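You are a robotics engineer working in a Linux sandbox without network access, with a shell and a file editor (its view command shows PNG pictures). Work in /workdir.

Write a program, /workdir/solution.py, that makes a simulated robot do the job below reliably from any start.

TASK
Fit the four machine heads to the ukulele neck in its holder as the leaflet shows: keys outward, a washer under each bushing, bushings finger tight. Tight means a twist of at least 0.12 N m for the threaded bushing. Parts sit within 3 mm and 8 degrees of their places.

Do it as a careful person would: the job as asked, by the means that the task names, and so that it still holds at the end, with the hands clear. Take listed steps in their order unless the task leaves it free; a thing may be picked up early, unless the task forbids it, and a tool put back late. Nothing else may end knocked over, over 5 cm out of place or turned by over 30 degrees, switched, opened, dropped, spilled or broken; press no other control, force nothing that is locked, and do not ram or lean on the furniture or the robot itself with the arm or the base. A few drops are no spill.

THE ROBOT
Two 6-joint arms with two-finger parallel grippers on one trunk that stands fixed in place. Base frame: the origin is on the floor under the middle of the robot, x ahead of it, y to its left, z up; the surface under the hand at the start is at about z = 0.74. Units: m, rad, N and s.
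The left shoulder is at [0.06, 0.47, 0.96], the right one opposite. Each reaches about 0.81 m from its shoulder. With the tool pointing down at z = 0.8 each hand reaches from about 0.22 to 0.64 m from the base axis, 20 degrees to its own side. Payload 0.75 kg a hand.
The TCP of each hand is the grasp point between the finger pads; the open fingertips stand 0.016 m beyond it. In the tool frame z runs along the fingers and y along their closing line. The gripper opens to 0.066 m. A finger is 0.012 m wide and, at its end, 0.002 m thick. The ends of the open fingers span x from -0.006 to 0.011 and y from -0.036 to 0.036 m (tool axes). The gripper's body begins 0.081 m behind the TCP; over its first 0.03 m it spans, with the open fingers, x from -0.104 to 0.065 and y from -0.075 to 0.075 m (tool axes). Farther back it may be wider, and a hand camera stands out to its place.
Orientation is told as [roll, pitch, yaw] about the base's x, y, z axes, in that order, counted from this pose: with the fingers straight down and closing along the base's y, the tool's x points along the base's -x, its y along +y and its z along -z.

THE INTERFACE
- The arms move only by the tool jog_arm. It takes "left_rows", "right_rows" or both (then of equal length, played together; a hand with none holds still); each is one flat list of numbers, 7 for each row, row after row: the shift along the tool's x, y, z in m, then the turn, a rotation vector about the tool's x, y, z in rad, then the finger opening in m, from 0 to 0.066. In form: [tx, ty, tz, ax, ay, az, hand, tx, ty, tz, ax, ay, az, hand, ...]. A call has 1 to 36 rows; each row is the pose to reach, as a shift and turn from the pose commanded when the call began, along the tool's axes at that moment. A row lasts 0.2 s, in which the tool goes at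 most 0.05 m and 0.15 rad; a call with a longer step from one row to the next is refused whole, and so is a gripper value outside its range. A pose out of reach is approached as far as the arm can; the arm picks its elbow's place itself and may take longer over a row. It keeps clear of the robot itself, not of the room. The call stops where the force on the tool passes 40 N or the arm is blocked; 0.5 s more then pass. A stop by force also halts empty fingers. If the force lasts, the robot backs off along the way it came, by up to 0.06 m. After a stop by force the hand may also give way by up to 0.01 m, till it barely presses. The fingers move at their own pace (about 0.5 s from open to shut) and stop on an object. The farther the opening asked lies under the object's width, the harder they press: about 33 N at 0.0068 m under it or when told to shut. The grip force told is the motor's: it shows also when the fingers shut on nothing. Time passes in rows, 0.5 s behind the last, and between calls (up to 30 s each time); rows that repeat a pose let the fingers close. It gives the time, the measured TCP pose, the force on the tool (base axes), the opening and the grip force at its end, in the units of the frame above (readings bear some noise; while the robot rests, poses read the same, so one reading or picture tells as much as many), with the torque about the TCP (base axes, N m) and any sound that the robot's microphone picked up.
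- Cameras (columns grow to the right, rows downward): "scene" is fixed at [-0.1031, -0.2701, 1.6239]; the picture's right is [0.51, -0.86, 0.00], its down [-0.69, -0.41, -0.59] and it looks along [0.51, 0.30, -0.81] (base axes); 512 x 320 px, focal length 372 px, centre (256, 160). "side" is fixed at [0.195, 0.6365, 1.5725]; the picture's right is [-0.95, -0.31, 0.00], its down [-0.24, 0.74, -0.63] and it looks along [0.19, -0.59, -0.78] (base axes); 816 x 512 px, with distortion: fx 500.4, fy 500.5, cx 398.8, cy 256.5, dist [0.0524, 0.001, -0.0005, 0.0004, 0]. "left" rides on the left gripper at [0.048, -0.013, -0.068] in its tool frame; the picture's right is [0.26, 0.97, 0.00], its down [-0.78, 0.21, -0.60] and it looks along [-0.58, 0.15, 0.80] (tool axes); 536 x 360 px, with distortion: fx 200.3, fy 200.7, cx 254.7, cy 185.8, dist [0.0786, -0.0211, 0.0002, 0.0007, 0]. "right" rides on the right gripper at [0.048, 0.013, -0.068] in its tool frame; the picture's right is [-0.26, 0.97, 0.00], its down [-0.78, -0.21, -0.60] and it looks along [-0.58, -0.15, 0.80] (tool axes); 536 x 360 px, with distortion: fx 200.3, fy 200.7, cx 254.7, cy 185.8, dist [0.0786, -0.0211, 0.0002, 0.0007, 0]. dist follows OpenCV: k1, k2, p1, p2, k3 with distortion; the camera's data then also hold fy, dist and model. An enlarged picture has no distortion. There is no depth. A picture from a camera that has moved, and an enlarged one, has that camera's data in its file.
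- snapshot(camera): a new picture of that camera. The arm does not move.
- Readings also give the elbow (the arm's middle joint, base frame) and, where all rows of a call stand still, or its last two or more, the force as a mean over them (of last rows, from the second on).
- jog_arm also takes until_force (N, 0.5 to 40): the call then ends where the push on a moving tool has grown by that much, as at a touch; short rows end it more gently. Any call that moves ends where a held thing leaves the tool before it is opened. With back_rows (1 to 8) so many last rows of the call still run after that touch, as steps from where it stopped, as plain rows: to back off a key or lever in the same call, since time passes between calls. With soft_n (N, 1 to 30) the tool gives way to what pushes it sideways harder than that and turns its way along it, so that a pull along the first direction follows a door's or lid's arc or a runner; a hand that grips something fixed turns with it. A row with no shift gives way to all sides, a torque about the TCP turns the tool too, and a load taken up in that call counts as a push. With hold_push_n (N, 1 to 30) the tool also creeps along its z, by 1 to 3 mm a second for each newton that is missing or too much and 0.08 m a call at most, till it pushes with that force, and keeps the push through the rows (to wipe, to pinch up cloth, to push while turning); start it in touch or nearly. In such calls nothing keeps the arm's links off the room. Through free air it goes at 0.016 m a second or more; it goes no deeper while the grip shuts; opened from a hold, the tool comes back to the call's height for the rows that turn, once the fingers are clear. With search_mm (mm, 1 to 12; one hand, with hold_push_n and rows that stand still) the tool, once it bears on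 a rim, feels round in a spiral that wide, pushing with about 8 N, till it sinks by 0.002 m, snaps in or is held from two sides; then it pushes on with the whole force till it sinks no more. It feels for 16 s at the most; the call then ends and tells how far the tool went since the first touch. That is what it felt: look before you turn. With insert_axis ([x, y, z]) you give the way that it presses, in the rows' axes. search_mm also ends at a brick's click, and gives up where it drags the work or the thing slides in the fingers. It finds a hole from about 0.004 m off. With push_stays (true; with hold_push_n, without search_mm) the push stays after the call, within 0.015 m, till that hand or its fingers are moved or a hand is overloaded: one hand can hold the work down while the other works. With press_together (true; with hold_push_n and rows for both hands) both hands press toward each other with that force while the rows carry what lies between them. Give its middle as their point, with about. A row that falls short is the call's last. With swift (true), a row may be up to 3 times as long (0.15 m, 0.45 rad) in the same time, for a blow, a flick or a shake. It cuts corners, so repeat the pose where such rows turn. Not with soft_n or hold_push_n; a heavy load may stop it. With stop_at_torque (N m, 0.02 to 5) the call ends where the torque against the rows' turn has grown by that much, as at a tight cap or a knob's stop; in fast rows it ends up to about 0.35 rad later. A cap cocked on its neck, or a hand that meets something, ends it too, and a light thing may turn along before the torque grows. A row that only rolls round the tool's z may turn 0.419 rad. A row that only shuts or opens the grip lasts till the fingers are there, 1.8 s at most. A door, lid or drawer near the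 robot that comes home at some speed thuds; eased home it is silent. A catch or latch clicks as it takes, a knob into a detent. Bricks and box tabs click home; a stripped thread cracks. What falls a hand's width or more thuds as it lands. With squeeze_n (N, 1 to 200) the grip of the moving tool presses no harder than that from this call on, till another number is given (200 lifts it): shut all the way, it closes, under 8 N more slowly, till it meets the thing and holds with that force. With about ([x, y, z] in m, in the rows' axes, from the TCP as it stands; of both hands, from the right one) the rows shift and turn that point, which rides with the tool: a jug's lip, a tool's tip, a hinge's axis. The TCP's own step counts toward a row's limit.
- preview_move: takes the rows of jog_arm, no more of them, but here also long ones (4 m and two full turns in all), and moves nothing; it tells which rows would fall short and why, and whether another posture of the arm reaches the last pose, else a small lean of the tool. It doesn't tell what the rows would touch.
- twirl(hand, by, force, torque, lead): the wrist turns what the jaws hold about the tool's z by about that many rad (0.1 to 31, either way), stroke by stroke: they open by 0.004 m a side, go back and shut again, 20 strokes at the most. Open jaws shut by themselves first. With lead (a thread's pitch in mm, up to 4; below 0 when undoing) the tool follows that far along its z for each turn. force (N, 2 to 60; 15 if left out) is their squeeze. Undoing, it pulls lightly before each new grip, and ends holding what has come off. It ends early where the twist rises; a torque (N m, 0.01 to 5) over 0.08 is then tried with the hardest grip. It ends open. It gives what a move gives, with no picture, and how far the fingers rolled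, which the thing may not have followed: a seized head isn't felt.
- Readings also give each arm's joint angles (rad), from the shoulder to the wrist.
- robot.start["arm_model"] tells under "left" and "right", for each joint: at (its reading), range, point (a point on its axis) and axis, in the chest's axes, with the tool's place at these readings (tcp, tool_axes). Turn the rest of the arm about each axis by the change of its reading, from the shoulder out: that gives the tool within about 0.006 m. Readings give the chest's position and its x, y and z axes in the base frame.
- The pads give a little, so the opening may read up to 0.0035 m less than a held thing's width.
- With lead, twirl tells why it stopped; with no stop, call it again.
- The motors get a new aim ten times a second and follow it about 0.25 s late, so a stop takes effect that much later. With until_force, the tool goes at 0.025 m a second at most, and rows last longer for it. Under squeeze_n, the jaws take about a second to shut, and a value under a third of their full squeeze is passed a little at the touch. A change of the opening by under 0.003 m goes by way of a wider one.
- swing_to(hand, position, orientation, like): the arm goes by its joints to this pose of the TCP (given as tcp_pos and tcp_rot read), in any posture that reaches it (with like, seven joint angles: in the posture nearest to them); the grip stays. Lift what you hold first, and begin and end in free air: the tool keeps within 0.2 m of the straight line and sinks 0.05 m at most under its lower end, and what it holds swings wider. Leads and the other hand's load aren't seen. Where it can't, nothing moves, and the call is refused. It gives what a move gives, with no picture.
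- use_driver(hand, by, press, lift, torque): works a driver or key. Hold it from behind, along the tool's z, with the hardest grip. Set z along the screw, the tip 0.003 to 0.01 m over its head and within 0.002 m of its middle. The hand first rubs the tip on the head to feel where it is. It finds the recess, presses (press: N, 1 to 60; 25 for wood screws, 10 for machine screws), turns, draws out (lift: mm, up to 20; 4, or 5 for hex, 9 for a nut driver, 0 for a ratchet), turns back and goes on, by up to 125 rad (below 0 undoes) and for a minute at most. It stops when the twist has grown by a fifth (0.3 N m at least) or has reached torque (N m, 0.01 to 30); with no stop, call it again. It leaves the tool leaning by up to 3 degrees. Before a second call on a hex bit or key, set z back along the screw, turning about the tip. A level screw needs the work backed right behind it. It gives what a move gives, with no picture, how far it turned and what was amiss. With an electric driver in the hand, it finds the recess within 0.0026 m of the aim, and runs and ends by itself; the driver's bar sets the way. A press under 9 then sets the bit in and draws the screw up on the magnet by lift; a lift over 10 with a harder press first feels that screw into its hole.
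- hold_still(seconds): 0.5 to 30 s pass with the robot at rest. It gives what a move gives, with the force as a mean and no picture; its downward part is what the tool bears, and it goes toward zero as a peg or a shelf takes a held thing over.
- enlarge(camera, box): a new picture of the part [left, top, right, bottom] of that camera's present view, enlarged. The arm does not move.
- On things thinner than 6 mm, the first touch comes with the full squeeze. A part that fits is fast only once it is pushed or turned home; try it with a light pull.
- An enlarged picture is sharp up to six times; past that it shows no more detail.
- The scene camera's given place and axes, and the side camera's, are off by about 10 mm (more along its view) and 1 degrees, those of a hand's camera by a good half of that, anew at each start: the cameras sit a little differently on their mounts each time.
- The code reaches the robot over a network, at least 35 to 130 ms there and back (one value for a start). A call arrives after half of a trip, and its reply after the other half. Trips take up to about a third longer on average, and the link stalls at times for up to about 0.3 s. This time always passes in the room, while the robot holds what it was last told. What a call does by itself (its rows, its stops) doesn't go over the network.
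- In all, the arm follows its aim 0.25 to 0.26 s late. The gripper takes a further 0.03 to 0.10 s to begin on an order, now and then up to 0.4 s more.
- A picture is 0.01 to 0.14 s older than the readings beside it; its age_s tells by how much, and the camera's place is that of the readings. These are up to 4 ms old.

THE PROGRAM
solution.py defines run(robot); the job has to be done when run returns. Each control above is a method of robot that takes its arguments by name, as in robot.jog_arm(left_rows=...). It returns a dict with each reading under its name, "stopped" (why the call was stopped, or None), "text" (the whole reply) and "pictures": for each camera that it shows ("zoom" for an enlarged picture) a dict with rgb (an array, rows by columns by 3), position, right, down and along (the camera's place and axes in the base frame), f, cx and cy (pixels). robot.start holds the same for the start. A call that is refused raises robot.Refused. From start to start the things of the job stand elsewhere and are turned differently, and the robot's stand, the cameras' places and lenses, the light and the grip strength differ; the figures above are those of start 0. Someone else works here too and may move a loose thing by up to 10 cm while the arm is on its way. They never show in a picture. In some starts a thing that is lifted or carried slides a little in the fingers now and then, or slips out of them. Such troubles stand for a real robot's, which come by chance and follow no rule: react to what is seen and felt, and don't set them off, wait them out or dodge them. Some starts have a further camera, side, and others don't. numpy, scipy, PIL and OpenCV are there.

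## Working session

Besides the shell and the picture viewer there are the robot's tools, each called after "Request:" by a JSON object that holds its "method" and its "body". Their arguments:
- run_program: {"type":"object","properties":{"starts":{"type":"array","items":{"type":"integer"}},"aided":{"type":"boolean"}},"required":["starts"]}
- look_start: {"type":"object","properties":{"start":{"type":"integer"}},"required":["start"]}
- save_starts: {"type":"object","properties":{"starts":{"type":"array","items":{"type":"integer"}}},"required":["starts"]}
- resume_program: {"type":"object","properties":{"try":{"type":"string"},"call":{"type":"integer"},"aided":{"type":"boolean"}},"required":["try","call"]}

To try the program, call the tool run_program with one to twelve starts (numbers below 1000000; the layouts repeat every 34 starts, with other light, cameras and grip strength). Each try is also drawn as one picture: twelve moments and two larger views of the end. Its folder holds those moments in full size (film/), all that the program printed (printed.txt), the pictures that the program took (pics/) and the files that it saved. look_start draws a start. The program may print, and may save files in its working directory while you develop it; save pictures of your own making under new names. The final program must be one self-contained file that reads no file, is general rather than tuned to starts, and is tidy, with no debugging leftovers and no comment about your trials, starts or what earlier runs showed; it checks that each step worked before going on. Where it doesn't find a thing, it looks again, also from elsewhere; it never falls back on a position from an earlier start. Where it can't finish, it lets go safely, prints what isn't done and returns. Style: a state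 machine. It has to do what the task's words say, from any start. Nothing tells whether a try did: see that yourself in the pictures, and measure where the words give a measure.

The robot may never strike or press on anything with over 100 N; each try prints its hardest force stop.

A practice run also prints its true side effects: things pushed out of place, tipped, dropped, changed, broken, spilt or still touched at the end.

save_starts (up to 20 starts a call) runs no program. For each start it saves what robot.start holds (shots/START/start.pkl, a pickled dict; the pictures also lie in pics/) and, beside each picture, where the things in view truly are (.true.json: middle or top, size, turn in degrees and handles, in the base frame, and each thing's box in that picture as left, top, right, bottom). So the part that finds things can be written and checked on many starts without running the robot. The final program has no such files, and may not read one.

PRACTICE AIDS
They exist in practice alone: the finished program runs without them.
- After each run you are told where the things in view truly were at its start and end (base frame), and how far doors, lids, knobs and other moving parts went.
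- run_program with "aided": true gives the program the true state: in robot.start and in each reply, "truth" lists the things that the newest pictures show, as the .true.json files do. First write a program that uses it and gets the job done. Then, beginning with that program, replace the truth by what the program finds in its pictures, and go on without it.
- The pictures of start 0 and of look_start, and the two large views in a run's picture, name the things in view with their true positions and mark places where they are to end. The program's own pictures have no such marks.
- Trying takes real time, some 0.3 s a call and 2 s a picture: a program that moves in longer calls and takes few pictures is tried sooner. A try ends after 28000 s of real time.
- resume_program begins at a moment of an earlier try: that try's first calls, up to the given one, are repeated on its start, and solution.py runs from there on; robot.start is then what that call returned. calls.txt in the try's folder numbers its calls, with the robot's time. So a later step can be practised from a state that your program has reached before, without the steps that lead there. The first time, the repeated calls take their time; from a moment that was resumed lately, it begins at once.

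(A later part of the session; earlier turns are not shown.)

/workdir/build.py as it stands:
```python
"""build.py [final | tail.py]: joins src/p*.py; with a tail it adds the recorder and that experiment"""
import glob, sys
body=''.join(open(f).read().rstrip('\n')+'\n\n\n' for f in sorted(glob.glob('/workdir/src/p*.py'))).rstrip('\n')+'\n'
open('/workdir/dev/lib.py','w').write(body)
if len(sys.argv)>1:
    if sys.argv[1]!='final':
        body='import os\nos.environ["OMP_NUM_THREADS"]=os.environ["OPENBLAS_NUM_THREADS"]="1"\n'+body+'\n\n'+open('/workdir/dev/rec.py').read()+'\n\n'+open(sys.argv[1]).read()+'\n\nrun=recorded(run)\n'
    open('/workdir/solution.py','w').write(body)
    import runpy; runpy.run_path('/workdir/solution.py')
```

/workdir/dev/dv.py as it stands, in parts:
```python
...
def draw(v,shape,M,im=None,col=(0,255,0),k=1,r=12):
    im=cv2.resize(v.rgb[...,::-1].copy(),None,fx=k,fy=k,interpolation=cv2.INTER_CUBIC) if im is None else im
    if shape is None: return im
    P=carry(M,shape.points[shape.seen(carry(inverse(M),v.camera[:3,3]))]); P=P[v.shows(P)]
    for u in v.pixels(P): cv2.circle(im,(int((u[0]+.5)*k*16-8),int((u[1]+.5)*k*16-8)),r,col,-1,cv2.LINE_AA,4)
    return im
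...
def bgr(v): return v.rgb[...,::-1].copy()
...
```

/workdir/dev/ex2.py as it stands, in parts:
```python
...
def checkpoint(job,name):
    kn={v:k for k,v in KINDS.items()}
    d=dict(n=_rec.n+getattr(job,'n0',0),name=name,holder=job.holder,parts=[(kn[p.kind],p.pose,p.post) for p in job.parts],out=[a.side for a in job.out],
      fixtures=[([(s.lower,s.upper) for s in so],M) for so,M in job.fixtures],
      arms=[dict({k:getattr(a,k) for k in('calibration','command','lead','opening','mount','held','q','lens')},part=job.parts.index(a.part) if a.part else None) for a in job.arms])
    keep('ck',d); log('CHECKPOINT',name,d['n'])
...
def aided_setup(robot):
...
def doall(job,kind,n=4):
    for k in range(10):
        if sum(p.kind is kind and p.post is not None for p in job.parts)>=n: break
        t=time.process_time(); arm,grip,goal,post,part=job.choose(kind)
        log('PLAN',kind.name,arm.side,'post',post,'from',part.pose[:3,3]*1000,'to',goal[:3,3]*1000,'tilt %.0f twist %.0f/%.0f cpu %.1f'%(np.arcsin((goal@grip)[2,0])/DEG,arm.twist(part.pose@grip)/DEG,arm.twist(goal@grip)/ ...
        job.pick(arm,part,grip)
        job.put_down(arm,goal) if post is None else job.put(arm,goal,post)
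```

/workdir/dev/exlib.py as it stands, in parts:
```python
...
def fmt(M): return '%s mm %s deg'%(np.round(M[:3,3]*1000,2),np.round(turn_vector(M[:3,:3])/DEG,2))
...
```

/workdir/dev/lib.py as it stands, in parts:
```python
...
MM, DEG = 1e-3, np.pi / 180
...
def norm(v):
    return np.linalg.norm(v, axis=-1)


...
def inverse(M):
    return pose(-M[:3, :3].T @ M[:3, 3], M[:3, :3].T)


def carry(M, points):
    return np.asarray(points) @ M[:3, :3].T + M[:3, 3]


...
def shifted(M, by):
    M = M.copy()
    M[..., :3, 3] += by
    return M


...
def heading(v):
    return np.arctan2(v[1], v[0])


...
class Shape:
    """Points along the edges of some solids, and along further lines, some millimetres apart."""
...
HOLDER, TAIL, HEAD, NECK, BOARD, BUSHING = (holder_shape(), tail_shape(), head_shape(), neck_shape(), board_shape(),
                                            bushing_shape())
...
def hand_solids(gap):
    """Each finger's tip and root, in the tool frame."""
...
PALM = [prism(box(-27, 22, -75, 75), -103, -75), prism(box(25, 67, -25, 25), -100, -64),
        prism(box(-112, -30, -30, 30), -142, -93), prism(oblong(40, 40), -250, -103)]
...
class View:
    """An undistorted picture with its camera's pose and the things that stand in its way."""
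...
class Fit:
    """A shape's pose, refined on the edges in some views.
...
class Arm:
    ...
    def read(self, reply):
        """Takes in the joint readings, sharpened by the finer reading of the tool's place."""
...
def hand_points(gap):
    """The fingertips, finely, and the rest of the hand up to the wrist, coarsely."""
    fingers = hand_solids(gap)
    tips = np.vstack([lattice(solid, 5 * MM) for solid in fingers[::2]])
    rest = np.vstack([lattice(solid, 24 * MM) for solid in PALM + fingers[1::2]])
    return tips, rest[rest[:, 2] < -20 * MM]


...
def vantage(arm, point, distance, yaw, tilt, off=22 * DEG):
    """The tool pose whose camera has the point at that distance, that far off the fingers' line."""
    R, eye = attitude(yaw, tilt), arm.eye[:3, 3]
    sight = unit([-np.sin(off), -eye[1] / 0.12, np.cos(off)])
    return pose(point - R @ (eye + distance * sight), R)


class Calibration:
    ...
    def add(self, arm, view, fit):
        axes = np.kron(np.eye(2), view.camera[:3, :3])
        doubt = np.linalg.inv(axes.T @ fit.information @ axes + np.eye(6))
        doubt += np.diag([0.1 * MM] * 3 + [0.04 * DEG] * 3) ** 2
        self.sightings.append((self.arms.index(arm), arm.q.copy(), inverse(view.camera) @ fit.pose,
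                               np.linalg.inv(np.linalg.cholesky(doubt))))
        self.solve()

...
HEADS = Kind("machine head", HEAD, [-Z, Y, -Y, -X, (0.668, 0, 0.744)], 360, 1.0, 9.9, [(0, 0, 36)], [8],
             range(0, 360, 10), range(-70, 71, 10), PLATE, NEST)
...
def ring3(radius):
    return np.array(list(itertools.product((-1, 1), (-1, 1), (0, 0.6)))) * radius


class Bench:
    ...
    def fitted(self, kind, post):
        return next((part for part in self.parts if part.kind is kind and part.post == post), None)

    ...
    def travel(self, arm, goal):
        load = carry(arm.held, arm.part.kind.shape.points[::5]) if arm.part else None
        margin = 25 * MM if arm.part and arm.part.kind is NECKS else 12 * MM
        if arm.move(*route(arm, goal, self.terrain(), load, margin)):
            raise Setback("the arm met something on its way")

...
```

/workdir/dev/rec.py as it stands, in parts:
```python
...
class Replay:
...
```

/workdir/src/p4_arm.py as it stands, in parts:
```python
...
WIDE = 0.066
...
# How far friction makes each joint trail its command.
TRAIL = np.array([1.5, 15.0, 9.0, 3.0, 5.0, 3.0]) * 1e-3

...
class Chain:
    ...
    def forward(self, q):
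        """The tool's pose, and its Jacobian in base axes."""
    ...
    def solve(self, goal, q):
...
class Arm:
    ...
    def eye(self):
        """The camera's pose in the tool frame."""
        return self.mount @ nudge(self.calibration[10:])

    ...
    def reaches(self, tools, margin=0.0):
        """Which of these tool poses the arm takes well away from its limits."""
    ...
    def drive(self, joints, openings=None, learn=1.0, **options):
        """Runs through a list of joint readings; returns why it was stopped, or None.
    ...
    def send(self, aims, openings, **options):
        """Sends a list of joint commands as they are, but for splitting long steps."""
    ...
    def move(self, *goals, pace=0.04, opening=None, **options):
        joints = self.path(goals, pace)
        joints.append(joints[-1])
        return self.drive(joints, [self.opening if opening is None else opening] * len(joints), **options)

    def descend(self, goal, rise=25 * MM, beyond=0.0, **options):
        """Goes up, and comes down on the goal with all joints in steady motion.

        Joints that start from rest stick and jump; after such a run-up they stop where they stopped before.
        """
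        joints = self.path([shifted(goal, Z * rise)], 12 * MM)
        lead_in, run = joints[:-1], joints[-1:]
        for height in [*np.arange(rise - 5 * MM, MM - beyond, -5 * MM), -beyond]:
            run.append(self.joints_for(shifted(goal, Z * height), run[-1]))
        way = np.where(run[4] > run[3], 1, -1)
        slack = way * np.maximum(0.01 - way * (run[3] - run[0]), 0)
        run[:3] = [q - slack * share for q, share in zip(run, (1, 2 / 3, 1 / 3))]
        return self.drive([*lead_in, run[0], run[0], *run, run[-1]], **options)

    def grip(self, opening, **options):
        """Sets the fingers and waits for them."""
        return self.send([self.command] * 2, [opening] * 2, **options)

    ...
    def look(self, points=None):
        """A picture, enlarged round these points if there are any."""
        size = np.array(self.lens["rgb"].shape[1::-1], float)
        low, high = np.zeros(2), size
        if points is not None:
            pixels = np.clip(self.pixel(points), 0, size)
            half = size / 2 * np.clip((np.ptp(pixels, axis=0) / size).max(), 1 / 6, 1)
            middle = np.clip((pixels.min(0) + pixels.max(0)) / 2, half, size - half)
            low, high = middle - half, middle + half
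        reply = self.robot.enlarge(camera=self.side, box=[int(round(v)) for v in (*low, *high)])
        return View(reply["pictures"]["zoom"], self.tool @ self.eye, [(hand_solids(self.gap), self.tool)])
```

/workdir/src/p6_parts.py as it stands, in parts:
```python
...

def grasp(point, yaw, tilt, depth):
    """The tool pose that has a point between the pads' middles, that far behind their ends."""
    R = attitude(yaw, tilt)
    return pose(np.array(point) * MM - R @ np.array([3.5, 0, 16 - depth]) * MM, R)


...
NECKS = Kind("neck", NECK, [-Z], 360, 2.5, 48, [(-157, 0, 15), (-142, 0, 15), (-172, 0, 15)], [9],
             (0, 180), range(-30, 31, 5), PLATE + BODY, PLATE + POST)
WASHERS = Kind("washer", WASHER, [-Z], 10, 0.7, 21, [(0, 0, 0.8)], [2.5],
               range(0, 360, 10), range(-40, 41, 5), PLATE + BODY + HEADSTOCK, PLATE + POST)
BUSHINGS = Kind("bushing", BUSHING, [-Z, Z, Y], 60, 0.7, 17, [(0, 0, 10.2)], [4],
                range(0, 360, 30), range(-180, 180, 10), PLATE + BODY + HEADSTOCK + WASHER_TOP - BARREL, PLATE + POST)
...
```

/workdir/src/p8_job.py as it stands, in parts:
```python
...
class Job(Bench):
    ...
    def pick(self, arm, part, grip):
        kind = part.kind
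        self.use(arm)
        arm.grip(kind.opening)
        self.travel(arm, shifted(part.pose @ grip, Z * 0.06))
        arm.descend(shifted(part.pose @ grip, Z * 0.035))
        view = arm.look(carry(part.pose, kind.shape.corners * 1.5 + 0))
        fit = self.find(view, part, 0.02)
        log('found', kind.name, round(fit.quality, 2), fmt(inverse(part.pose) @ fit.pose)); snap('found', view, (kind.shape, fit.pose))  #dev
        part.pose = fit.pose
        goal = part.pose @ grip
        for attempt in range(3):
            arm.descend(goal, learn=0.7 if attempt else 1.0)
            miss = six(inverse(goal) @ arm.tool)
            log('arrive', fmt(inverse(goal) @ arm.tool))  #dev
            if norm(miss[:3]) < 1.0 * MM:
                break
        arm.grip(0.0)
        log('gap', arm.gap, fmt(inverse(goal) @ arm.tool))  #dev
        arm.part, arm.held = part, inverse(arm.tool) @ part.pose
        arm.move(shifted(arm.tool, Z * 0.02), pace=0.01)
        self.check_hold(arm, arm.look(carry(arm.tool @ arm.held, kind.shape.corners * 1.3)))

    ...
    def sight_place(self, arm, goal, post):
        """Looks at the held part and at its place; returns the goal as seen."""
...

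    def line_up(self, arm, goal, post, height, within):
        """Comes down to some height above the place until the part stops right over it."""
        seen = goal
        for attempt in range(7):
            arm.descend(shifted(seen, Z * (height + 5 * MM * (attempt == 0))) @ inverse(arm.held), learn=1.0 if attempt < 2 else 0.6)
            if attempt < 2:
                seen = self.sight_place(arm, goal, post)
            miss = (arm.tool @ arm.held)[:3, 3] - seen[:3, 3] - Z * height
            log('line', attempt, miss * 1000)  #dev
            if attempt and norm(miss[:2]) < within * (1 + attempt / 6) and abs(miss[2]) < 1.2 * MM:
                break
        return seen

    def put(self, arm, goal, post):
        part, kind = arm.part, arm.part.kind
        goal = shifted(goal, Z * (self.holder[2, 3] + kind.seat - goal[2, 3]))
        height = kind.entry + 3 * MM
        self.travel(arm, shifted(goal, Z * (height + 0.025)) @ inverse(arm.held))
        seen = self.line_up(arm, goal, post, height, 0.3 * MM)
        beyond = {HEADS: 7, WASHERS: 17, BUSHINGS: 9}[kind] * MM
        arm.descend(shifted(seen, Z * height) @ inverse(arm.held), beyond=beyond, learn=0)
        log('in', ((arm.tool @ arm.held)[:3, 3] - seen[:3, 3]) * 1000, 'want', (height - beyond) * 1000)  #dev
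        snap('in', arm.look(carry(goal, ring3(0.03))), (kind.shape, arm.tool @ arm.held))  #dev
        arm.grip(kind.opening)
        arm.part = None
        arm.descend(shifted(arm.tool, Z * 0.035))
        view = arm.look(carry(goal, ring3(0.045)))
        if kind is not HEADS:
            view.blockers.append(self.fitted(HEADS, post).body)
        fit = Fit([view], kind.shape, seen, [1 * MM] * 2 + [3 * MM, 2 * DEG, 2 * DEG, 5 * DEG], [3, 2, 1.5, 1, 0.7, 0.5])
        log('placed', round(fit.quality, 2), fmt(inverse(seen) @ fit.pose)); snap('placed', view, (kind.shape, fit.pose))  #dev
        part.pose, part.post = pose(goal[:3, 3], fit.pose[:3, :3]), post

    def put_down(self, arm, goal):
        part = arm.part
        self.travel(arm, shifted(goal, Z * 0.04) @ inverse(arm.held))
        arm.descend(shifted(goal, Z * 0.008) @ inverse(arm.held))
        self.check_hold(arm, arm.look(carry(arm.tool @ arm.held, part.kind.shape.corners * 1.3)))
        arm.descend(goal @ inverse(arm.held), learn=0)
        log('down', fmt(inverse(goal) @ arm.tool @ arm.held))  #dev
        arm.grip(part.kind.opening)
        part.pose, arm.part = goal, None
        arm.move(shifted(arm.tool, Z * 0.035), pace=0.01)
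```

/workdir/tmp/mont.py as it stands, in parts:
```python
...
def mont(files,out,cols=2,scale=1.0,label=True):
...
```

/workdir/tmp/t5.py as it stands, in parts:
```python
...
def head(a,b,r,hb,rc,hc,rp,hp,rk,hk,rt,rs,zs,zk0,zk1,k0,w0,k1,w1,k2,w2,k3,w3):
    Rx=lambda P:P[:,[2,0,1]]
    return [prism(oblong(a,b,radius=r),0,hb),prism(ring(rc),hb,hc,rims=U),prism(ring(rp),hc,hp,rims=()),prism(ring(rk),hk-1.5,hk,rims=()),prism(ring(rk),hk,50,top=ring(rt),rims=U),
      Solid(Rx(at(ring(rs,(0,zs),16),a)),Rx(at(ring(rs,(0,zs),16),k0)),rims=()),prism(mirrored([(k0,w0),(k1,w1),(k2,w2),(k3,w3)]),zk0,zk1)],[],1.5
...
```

Request:
{"method": "run_program", "body": {"starts": [1]}}

```text
start 1: the program ran to its end; ended at 125 s after 137 calls; force stops 0; side effects: none; picture: runs/017_start1/film.png
truly, at the start (base frame, m): machine head middle [0.478, -0.062, 0.765], turned 20.0 degrees; machine head middle [0.637, -0.077, 0.765], turned -26.0 degrees; machine head middle [0.546, -0.188, 0.765], turned -96.0 degrees; machine head middle [0.238, -0.067, 0.765], turned 171.0 degrees; bass ukulele neck middle [0.333, 0.239, 0.754], turned -97.0 degrees; washer middle [0.319, -0.057, 0.759], turned -87.0 degrees; washer middle [0.322, -0.102, 0.759], turned -87.0 degrees; washer middle [0.324, -0.147, 0.759], turned -87.0 degrees; washer middle [0.327, -0.192, 0.759], turned -87.0 degrees; threaded bushing middle [0.455, -0.126, 0.747], turned -85.0 degrees; threaded bushing middle [0.417, -0.255, 0.747], turned -141.0 degrees; threaded bushing middle [0.323, -0.242, 0.747], turned -106.0 degrees; threaded bushing middle [0.577, -0.106, 0.747], turned -51.0 degrees; washer board middle [0.348, -0.123, 0.749], turned -87.0 degrees
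truly, at the end (base frame, m): machine head middle [0.478, -0.062, 0.765], turned 20.0 degrees; machine head middle [0.637, -0.077, 0.765], turned -26.0 degrees; machine head middle [0.546, -0.188, 0.765], turned -96.0 degrees; machine head middle [0.238, -0.067, 0.765], turned 171.0 degrees; bass ukulele neck middle [0.333, 0.239, 0.754], turned -97.0 degrees; washer middle [0.319, -0.057, 0.759], turned -87.0 degrees; washer middle [0.322, -0.102, 0.759], turned -87.0 degrees; washer middle [0.324, -0.147, 0.759], turned -87.0 degrees; washer middle [0.327, -0.192, 0.759], turned -87.0 degrees; threaded bushing middle [0.455, -0.126, 0.747], turned -85.0 degrees; threaded bushing middle [0.417, -0.255, 0.747], turned -141.0 degrees; threaded bushing middle [0.323, -0.242, 0.747], turned -106.0 degrees; threaded bushing middle [0.577, -0.106, 0.747], turned -51.0 degrees; washer board middle [0.348, -0.123, 0.749], turned -87.0 degrees; control knob middle [0.33, 0.55, 0.758], turned -90.0 degrees; control knob middle [0.4, 0.55, 0.758], turned -90.0 degrees
```

```bash
cd /workdir && cat runs/017*/log.txt | cut -c1-420
```

```text
[15] static [-1.4 1.1 -0.8] [-1.4 1.5 -4.2] [-0.8 1.8 -6.9] [-0.0 1.7 -6.4] [0.5 0.4 -6.4] [0.6 0.4 -6.6] [0.7 -0.2 -6.6] [0.7 -0.2 -6.8] [0.7 -0.2 -6.9] [0.2 -0.2 -9.2] [-0.3 -0.4 -10.2] [-0.4 -0.3 -10.3] 0.8 s
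[18]    j2 [-0.5 0.2 -2.9] [-0.6 -0.1 -7.9] [0.4 0.1 -7.7]
[32] static2 [1.7 0.9 1.2] [1.8 0.9 0.5] [0.9 1.2 -1.9] [0.8 1.0 -3.3] [0.4 1.1 -4.5] [0.3 0.7 -6.2] [0.2 0.7 -6.4] [0.1 0.6 -6.6] [-0.2 0.5 -6.8] [-0.3 0.6 -6.9] [-0.3 0.4 -7.0] [-0.2 0.4 -7.1] 0.8 s
[35]    j2 [-0.1 -0.5 -2.7] [0.5 -0.5 -8.6] [-1.4 0.5 -10.8]
[49] joint [0.7 -0.7 0.3] [0.7 -0.7 -0.1] [0.3 0.4 -1.4] [-0.5 0.6 -4.9] [-0.6 0.6 -5.1] [-1.0 0.6 -5.3] [-0.8 0.6 -5.2] [0.3 0.5 -4.5] [0.4 0.5 -4.7] [0.5 0.5 -4.8] [0.9 0.3 -5.2] [-0.5 0.7 -7.0] 0.8 s
[52]    j2 [0.2 -0.0 -7.7] [0.2 -0.0 -4.9] [0.4 0.0 -7.2]
[66] swing [-0.3 6.6 4.1 0.8 0.4 -0.9] [-1.3 8.7 3.4 -0.7 -1.3 -3.1] [-1.9 9.4 4.6 0.2 5.0 -2.6] [-1.9 10.0 4.2 -1.7 4.1 -5.4] [-2.8 10.1 4.6 -3.7 1.8 -7.3] [-1.3 9.7 5.7 -5.5 -0.4 3.1] [-1.7 10.3 11.2 -6.4 -5.5 2.7] [-2.7 10.5 11.1 -2.3 -6.0 0.1] [-1.1 10.8 10.7 -4.4 0.7 1.5] [-1.0 10.5 11.3 -3.0 4.3 3.2] [-2.3 10.1 11.9 -2.8 2.3 -0.2] [-2.3 10.9 10.7 -4.9 0.3 -1.4] 0.8 s
[69]    j2 [0.4 0.5 -4.6] [-0.4 0.6 -9.4] [-0.2 0.1 -6.9]
[83] static [0.2 -2.7 3.1] [-0.6 -2.3 0.6] [-1.0 -0.4 -0.7] [-0.9 -0.3 -0.5] [-0.9 -0.3 -0.2] [-0.8 -0.3 0.2] [-0.2 -0.1 1.9] [-0.2 0.2 2.1] [-0.1 0.2 2.3] [0.1 0.2 2.6] [0.1 0.2 2.8] [0.2 0.3 3.0] 0.8 s
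[86]    j2 [0.2 -0.0 0.1] [0.2 0.1 -3.8] [-0.3 0.4 -6.8]
[100] static2 [0.3 0.9 -2.8] [0.3 0.4 -3.0] [0.6 -1.1 -3.4] [0.6 -1.2 -3.6] [0.3 -0.9 -3.9] [0.3 -0.8 -4.1] [0.1 -0.8 -4.9] [0.1 -0.8 -5.1] [-0.0 -0.8 -5.2] [-0.0 -0.7 -5.4] [-0.3 -1.0 -5.5] [-0.4 -1.0 -5.6] 0.8 s
[103]    j2 [0.2 0.8 -5.6] [0.3 0.6 -5.9] [-0.7 -0.0 -7.9]
[117] joint [-0.8 -0.4 0.3] [-0.8 -0.3 -0.0] [-0.9 -0.3 -0.2] [-0.0 1.0 -0.4] [-0.1 1.1 -1.0] [0.0 1.1 -2.6] [0.0 1.1 -2.8] [0.0 -0.1 -2.9] [0.0 -0.1 -3.0] [0.1 -0.2 -3.2] [0.1 -0.3 -3.3] [0.0 -0.2 -3.4] 0.8 s
[120]    j2 [-0.6 -0.2 -4.1] [-0.8 -0.0 -8.9] [0.0 0.1 -10.0]
[134] swing [-0.1 6.2 4.1 -0.1 -0.9 -0.3] [-1.1 7.2 3.2 -2.0 -1.3 -1.2] [-2.0 7.7 3.5 -2.1 -1.4 -2.1] [-2.6 7.7 4.8 -2.8 -3.1 -4.2] [-2.9 8.2 6.8 -4.7 -5.0 -5.7] [-3.0 8.3 9.0 -5.2 0.4 -5.8] [-0.8 8.0 9.2 -6.9 -1.3 -4.8] [-1.0 7.7 11.1 -7.0 -6.0 -0.1] [-2.0 8.8 11.7 1.3 -2.8 -1.8] [-2.9 8.5 12.7 -0.6 -5.5 -3.8] [-0.7 10.0 10.9 -3.3 -0.8 -1.2] [-0.0 9.8 10.6 -5.5 -2.7 -1.7] 0.8 s
[137]    j2 [-0.6 0.9 -5.5] [0.8 -0.0 -5.5] [-0.8 0.0 -8.3]
[137] end; real 50 cpu 1
```

```bash
cd /workdir && cat tmp/mont.py; python3 -c "
import cv2,numpy as np,glob
F=[f for n in (37,40,42,79,82,84) for f in glob.glob('runs/014_start0/v%03d_inhand.jpg'%n)]
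I=[cv2.resize(cv2.imread(f),(600,400)) for f in F]; print(cv2.imread(F[0]).shape)
cv2.imwrite('tmp/a.png',np.vstack([np.hstack(I[:3]),np.hstack(I[3:])]))"
```

```text
import sys, numpy as np, cv2
def mont(files,out,cols=2,scale=1.0,label=True):
    ims=[]
    for f in files:
        im=cv2.imread(f) if isinstance(f,str) else f
        if scale!=1: im=cv2.resize(im,None,fx=scale,fy=scale,interpolation=cv2.INTER_AREA if scale<1 else cv2.INTER_CUBIC)
        if label and isinstance(f,str): cv2.putText(im,f.split('/')[-1][:-4],(3,14),0,0.45,(0,255,255),1)
        ims.append(im)
    h=max(i.shape[0] for i in ims); w=max(i.shape[1] for i in ims)
    rows=(len(ims)+cols-1)//cols
    M=np.zeros((rows*h,cols*w,3),np.uint8)
    for k,i in enumerate(ims): M[k//cols*h:k//cols*h+i.shape[0],k%cols*w:k%cols*w+i.shape[1]]=i
    cv2.imwrite(out,M)
if __name__=='__main__':
    mont(sys.argv[4:],sys.argv[1],int(sys.argv[2]),float(sys.argv[3]))
(357, 536, 3)
```

View /workdir/tmp/a.png

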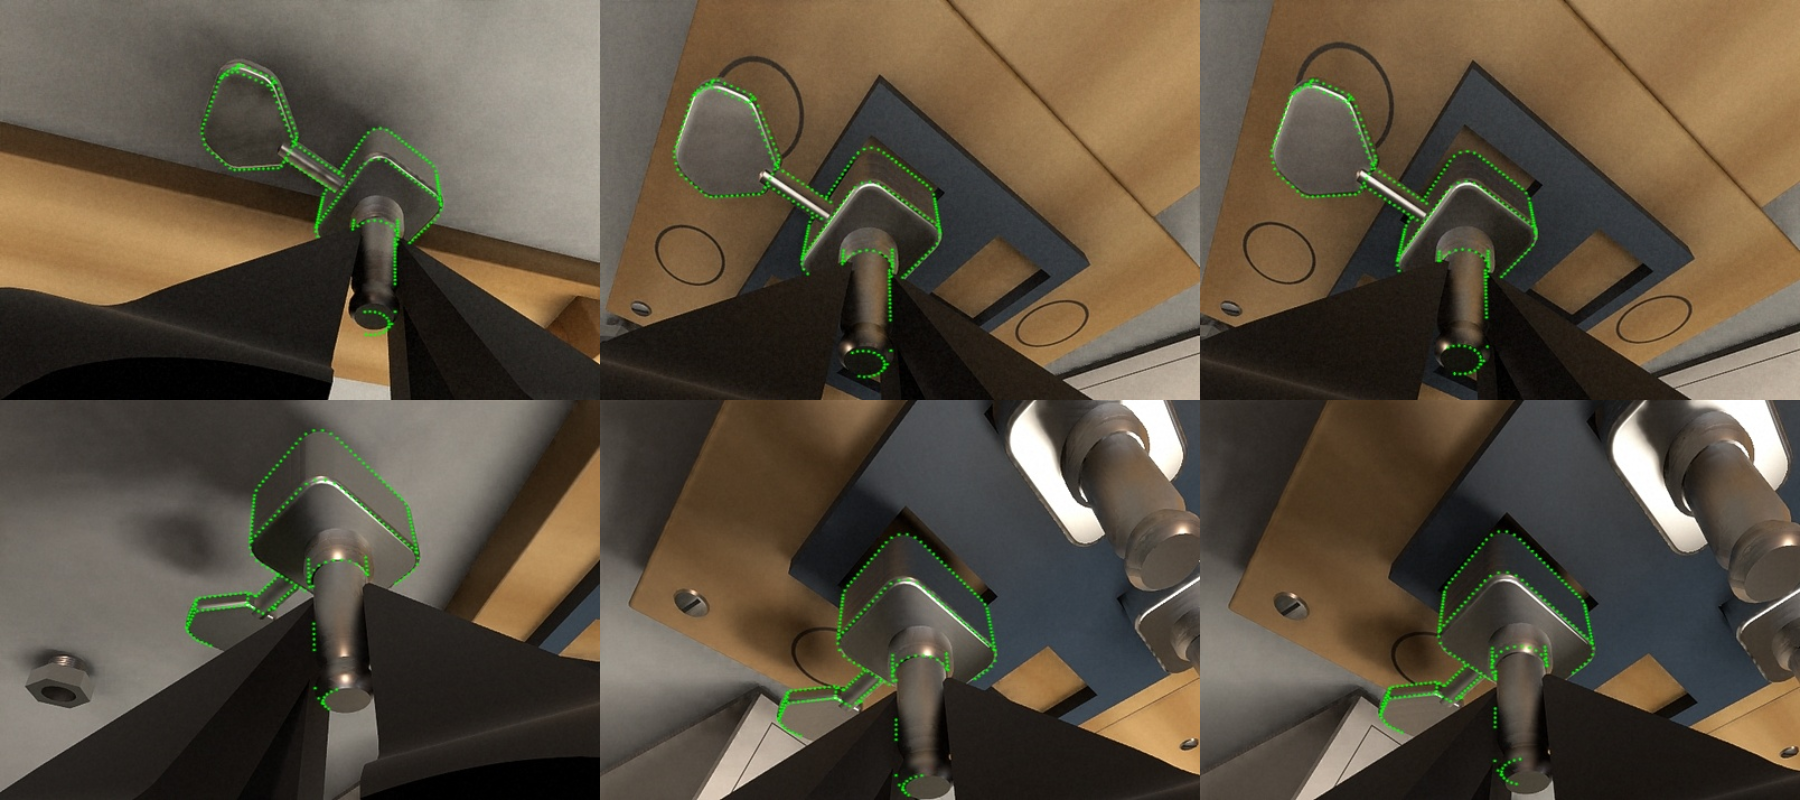

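```bash
cd /workdir && cat > tmp/grab.py <<'E'
# replays a run and collects its snaps with views
exec(open('dev/dv.py').read()); exec(open('dev/ex2.py').read())
import copy
def grab(run,prog,end=10**9):
    global snap,keep,log
    S=[]; keep=lambda *a:None; l0=log; log=lambda *a:None
    snap=lambda name,v,*p:S.append((_rec.n,name,v,p))
    try: prog(Replay(run,end))
    except (Replay.End,Setback): pass
    log=l0; return S
E
cat > tmp/t2.py <<'E'
exec(open('tmp/grab.py').read())
ims=[]
for run in('runs/014_start0','runs/014_start12'):
  S=grab(run,lambda r:doall(aided_setup(r),HEADS))
  for n,name,v,p in [s for s in S if s[1]=='found'][:3]:
    so,T=v.blockers[0]; F=Shape(so,step=1); v.blockers=[]
    f=Fit([v],F,T,[2*MM]*3+[1*DEG]*3,[3,2,1.5,1,.7,.5]); print(n,f.quality,fmt(inverse(T)@f.pose),f.doubt*1000)
    ims.append(draw(v,F,f.pose,cv2.convertScaleAbs(bgr(v),alpha=2.2),(0,0,255)))
mont(ims,'tmp/a.png',3)
E
python3 tmp/t2.py
```

```text
diverged enlarge jog_arm
33 0.7223358964026004 [-0.21 -0.14 -0.7 ] mm [-0.58  0.13 -0.49] deg [0.18 0.04 0.31 2.77 3.71 3.07]
54 0.7495432817589036 [-0.73  0.29  0.76] mm [0.7  0.2  0.74] deg [0.12 0.16 0.33 4.56 2.67 3.15]
33 0.6933592719259007 [0.14 0.22 0.14] mm [-0.5  -0.04 -0.8 ] deg [0.19 0.22 0.31 5.   2.93 4.43]
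58 0.8091524429304336 [ 0.39  0.21 -0.07] mm [-0.72 -0.65 -0.35] deg [0.21 0.28 0.21 3.78 4.83 4.07]
84 0.7347636461136586 [0.09 0.02 2.63] mm [0.65 0.22 0.79] deg [0.28 0.44 0.26 5.28 2.67 4.18]
```

View /workdir/tmp/a.png

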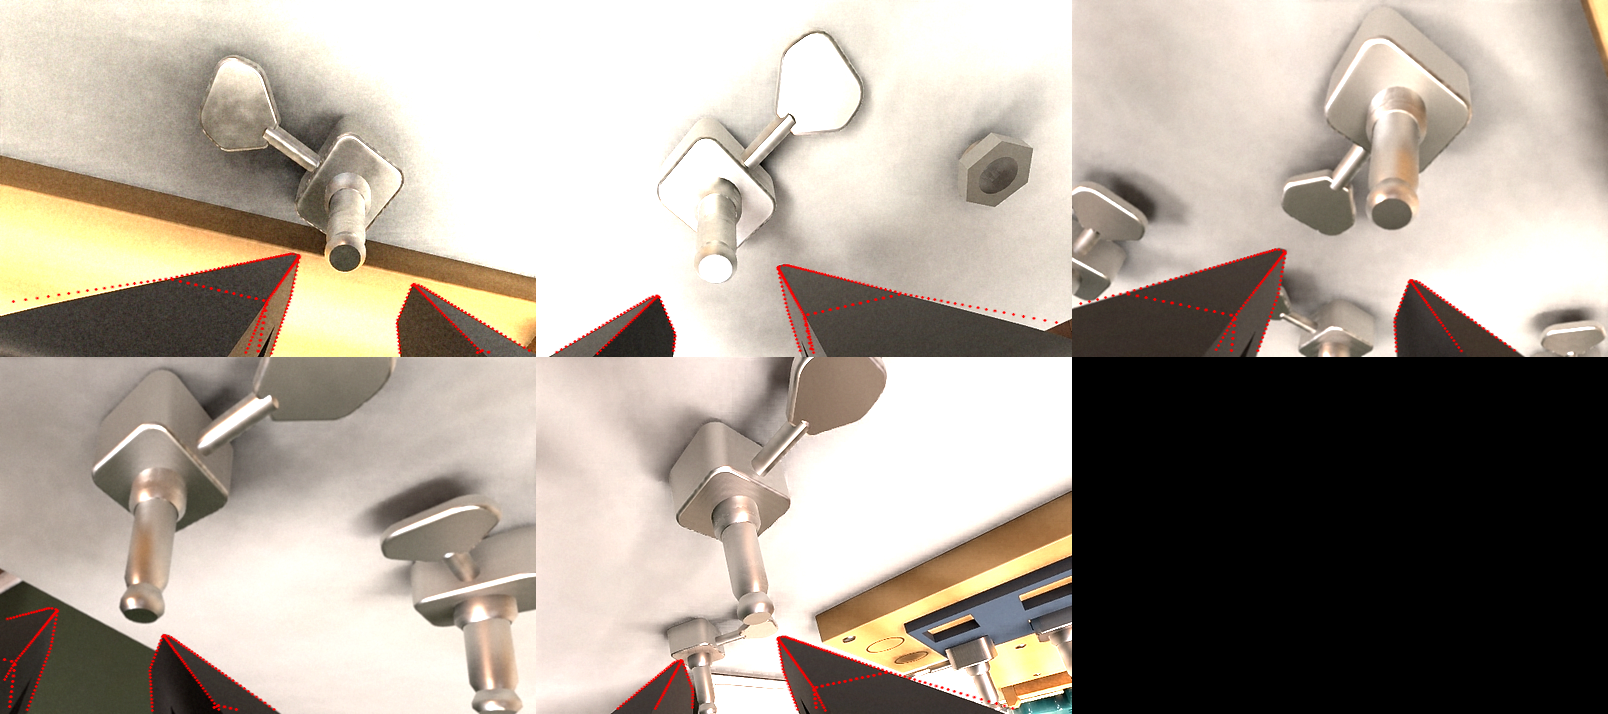

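```bash
cd /workdir && python3 - <<'E'
s=open('src/p4_arm.py').read()
a=s.index('    def descend('); b=s.index('    def grip(')
s=s[:a]+'''    def sink(self, depth, **options):
        """Lowers the hand by the shoulder alone, so that the shoulder's friction can't bend its way."""
        step = np.eye(6)[1] * -depth / self.chain.forward(self.q)[1][2, 1]
        return self.drive([self.command - self.lead + step * share for share in (0.5, 1, 1)], **options)

    def hover(self, target, point, within, height=1.5 * MM, tries=14):
        """Corrects the hand at rest until a point of the tool frame is at the target.

        The wrist has the least friction, so it makes the level corrections; the shoulder sets the height.
        """
        for attempt in range(tries):
            tool = self.tool
            miss = target - carry(tool, point)
            log('  hover', miss * -1000)  #dev
            if norm(miss[:2]) < within * (1 + attempt / tries) and abs(miss[2]) < height:
                return True
            if norm(miss[:2]) > 3 * MM:
                self.move(shifted(tool, miss))
                continue
            J = self.chain.forward(self.q + self.calibration[:6])[1]
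            J[:3] += np.cross(J[3:].T, tool[:3, :3] @ point).T
            step = np.zeros(6)
            if abs(miss[2]) > 0.8 * height:
                step[[1, 3, 4, 5]] = np.linalg.solve(J[[0, 1, 2, 5]][:, [1, 3, 4, 5]], np.r_[0.8 * miss, 0])
            else:
                step[3:] = np.linalg.solve(J[[0, 1, 5], 3:], np.r_[0.8 * miss[:2], 0])
            aims = [self.command - self.lead + step]
            if step[1]:
                aims = [aims[0] + np.eye(6)[1] * np.sign(step[1]) * TRAIL] * 3 + aims
            self.lead = np.zeros(6)
            self.send(aims, [self.opening] * len(aims))
        return False

'''+s[b:]
s=s.replace('''        return View(reply["pictures"]["zoom"], self.tool @ self.eye, [(hand_solids(self.gap), self.tool)])''',
'''        fingers = hand_solids(self.gap + 2.5 * MM * (self.part is not None))
        return View(reply["pictures"]["zoom"], self.tool @ self.eye, [(fingers, self.tool)])''')
s=s.replace("TRAIL = np.array([1.5, 15.0, 9.0, 3.0, 5.0, 3.0]) * 1e-3","TRAIL = np.array([1.8, 14.0, 6.0, 2.5, 3.0, 3.0]) * 1e-3")
open('src/p4_arm.py','w').write(s)
s=open('src/p8_job.py').read()
s=s.replace("        arm.descend(shifted(part.pose @ grip, Z * 0.035))\n","        arm.move(shifted(part.pose @ grip, Z * 0.03), pace=0.01)\n")
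a=s.index('        for attempt in range(3):\n            arm.descend(goal'); b=s.index("        arm.grip(0.0)\n")
s=s[:a]+'''        arm.move(shifted(goal, Z * 0.015), goal, pace=0.008)
        arm.hover(carry(goal, PAD), PAD, 0.7 * MM, 1.0 * MM, 8)
'''+s[b:]
a=s.index('    def line_up('); b=s.index("        snap('in'")
s=s[:a]+'''    def line_up(self, arm, goal, post, height, within):
        """Brings the held part to rest at some height right over its place, and returns that place."""
        self.travel(arm, shifted(goal, Z * (arm.part.kind.entry + 0.025)) @ inverse(arm.held))
        arm.move(shifted(goal, Z * (arm.part.kind.entry + 0.008)) @ inverse(arm.held), pace=0.008)
        seen = self.sight_place(arm, goal, post)
        arm.move(shifted(seen, Z * (arm.part.kind.entry + 0.003)) @ inverse(arm.held), pace=0.008)
        if height < arm.part.kind.entry:
            arm.hover(seen[:3, 3] + Z * (arm.part.kind.entry + 0.003), arm.held[:3, 3], 0.6 * MM, 2 * MM)
            arm.move(shifted(seen, Z * height) @ inverse(arm.held), pace=0.005)
        arm.hover(seen[:3, 3] + Z * height, arm.held[:3, 3], 0.8 * MM)
        seen = self.sight_place(arm, goal, post)
        arm.hover(seen[:3, 3] + Z * height, arm.held[:3, 3], within)
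        return seen

    def put(self, arm, goal, post):
        part, kind = arm.part, arm.part.kind
        goal = shifted(goal, Z * (self.holder[2, 3] + kind.seat - goal[2, 3]))
        tips = (carry(inverse(arm.held), hand_points(round(kind.width, 3))[0])[:, 2]).min()
        height = 2 * MM - tips if kind is WASHERS else kind.entry + 2.5 * MM
        seen = self.line_up(arm, goal, post, height, 0.3 * MM)
        if kind is BUSHINGS:
            arm.sink(8 * MM, learn=0)
        log('in', ((arm.tool @ arm.held)[:3, 3] - seen[:3, 3]) * 1000, 'height', height * 1000)  #dev
'''+s[b:]
s=s.replace("        arm.descend(shifted(arm.tool, Z * 0.035))\n","        arm.move(shifted(arm.tool, Z * 0.025), pace=0.008)\n")
s=s.replace("        arm.descend(shifted(goal, Z * 0.008) @ inverse(arm.held))\n","        arm.move(shifted(goal, Z * 0.008) @ inverse(arm.held), pace=0.008)\n")
s=s.replace("        arm.descend(goal @ inverse(arm.held), learn=0)\n","        arm.move(goal @ inverse(arm.held), pace=0.004, learn=0)\n")
s=s.replace("        snap('in', arm.look(carry(goal, ring3(0.03))), (kind.shape, arm.tool @ arm.held))  #dev\n","")
s+='''
    def put_neck(self, arm, goal):
        part, other = arm.part, self.arms[1 - self.arms.index(arm)]
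        heads = [self.fitted(HEADS, post) for post in range(4)]
        self.travel(arm, shifted(goal, Z * (NECKS.entry + 0.02)) @ inverse(arm.held))
        arm.move(shifted(goal, Z * (NECKS.entry + 0.008)) @ inverse(arm.held), pace=0.008)
        target = goal[:3, 3] + Z * 0.02
        bearing = heading(target - other.chain.shoulder)
        tools = np.array([vantage(other, target, 0.2, bearing + yaw * DEG, tilt * DEG, 24 * DEG)
                          for yaw in range(-40, 41, 10) for tilt in range(0, 45, 5)])
        tools = tools[other.reaches(tools, 0.005) & (tools[:, 1, 3] < target[1] - 0.04)]
        self.out.add(other)
        self.travel(other, tools[tools[:, 2, 2].argmin()])
        for height in (NECKS.entry + 0.003, NECKS.entry + 0.003, NECKS.entry - 0.006, 0.012, 0.0, None):
            M = arm.tool @ arm.held
            view = other.look(np.vstack([carry(M, NECK.solids[0].corners), carry(self.holder, HOLDER.solids[1].corners)]))
            view.blockers += [(hand_solids(arm.gap) + PALM, arm.tool)]
            neck = Fit([view], NECK, M, [3 * MM] * 3 + [1 * DEG] * 3, [6, 5, 4, 3, 2, 1.5, 1, 0.7, 0.7])
            view.blockers += [(NECK.solids, neck.pose)] + [head.body for head in heads]
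            holder = Fit([view], HOLDER, self.holder, [1.5 * MM] * 3 + [0.3 * DEG] * 3, [3, 2, 1.5, 1, 0.7, 0.7])
            own = arm.look(carry(M, NECK.corners[NECK.corners[:, 0] > -0.2]))
            mine = Fit([own], NECK, M, [2 * MM] * 3 + [1 * DEG] * 3, [4, 3, 2, 1.5, 1, 0.7, 0.7])
            seen = self.holder @ inverse(holder.pose) @ neck.pose
            log('neck %.2f holder %.2f own %.2f' % (neck.quality, holder.quality, mine.quality), 'off', fmt(inverse(goal) @ seen), 'own', fmt(inverse(goal) @ mine.pose), 'belief', fmt(inverse(goal) @ M))  #dev
            snap('neck', view, (NECK, neck.pose), (HOLDER, holder.pose)); snap('own', own, (NECK, mine.pose))  #dev
            arm.held = inverse(arm.tool) @ seen
            if height is None:
                break
            arm.move(shifted(goal, Z * height) @ inverse(arm.held), pace=0.004, learn=float(height > NECKS.entry))
            if height > NECKS.entry:
                arm.hover(goal[:3, 3] + Z * height, arm.held[:3, 3], 0.6 * MM)
        arm.grip(WIDE)
        arm.part, part.pose, part.post = None, seen, 0
        arm.move(shifted(arm.tool, Z * 0.04), pace=0.01)
'''
open('src/p8_job.py','w').write(s)
s=open('src/p6_parts.py').read()
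s=s.replace('''

def grasp(''','''
PAD = np.array([3.5, 0, 12]) * MM


def grasp(''',1)
open('src/p6_parts.py','w').write(s)
s=open('dev/ex2.py').read()
s=s.replace("job.put_down(arm,goal) if post is None else job.put(arm,goal,post)","job.put_down(arm,goal) if post is None else job.put_neck(arm,goal) if kind is NECKS else job.put(arm,goal,post)")
open('dev/ex2.py','w').write(s)
E
cat > dev/e4.py <<'E'
exec(open('/workdir/dev/ex2.py').read())
def run(robot):
    job=aided_setup(robot); checkpoint(job,'cal')
    doall(job,HEADS); checkpoint(job,'heads')
    doall(job,NECKS,1); checkpoint(job,'neck')
    doall(job,WASHERS); checkpoint(job,'washers')
    doall(job,BUSHINGS,1); checkpoint(job,'b1')
    doall(job,BUSHINGS); checkpoint(job,'bushings')
E
python3 build.py dev/e4.py
```

```text
(no output)
```

Request:
{"method": "run_program", "body": {"starts": [0], "aided": true}}

```text
start 0: the program ran to its end; ended at 237 s after 176 calls; force stops 0; side effects: none; picture: runs/018_start0/film.png
truly, at the start (base frame, m): machine head middle [0.552, -0.104, 0.765], turned -102.0 degrees; machine head middle [0.383, 0.256, 0.765], turned 158.0 degrees; machine head middle [0.485, -0.185, 0.765], turned -84.0 degrees; machine head middle [0.467, -0.115, 0.765], turned -118.0 degrees; bass ukulele neck middle [0.294, 0.169, 0.754], turned -89.0 degrees; washer middle [0.265, -0.133, 0.759], turned -90.0 degrees; washer middle [0.265, -0.178, 0.759], turned -90.0 degrees; washer middle [0.265, -0.223, 0.759], turned -90.0 degrees; washer middle [0.265, -0.268, 0.759], turned -90.0 degrees; threaded bushing middle [0.534, -0.233, 0.747], turned 40.0 degrees; threaded bushing middle [0.553, -0.181, 0.747], turned 40.0 degrees; threaded bushing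 middle [0.208, -0.115, 0.747], turned -159.0 degrees; threaded bushing middle [0.382, -0.086, 0.747], turned -115.0 degrees; washer board middle [0.29, -0.2, 0.749], turned -90.0 degrees
truly, at the end (base frame, m): machine head middle [0.495, 0.047, 0.783], turned -90.0 degrees; machine head middle [0.411, 0.047, 0.781], turned 90.0 degrees; machine head middle [0.41, -0.007, 0.781], turned 90.0 degrees; machine head middle [0.497, -0.005, 0.785], turned -89.0 degrees; bass ukulele neck middle [0.444, 0.174, 0.803], turned -91.0 degrees; washer middle [0.265, -0.133, 0.759], turned -90.0 degrees; washer middle [0.265, -0.178, 0.759], turned -90.0 degrees; washer middle [0.265, -0.223, 0.759], turned -90.0 degrees; washer middle [0.265, -0.268, 0.759], turned -90.0 degrees; threaded bushing middle [0.534, -0.233, 0.747], turned 40.0 degrees; threaded bushing middle [0.553, -0.181, 0.747], turned 40.0 degrees; threaded bushing middle [0.208, -0.115, 0.747], turned -159.0 degrees; threaded bushing middle [0.382, -0.086, 0.747], turned -115.0 degrees; leaflet middle [0.705, 0.165, 0.873], turned -105.0 degrees; washer board middle [0.29, -0.2, 0.749], turned -90.0 degrees; soapbar pickup middle [0.48, 0.498, 0.751], turned -94.0 degrees
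EXC Setback('no washer can be gripped')
```

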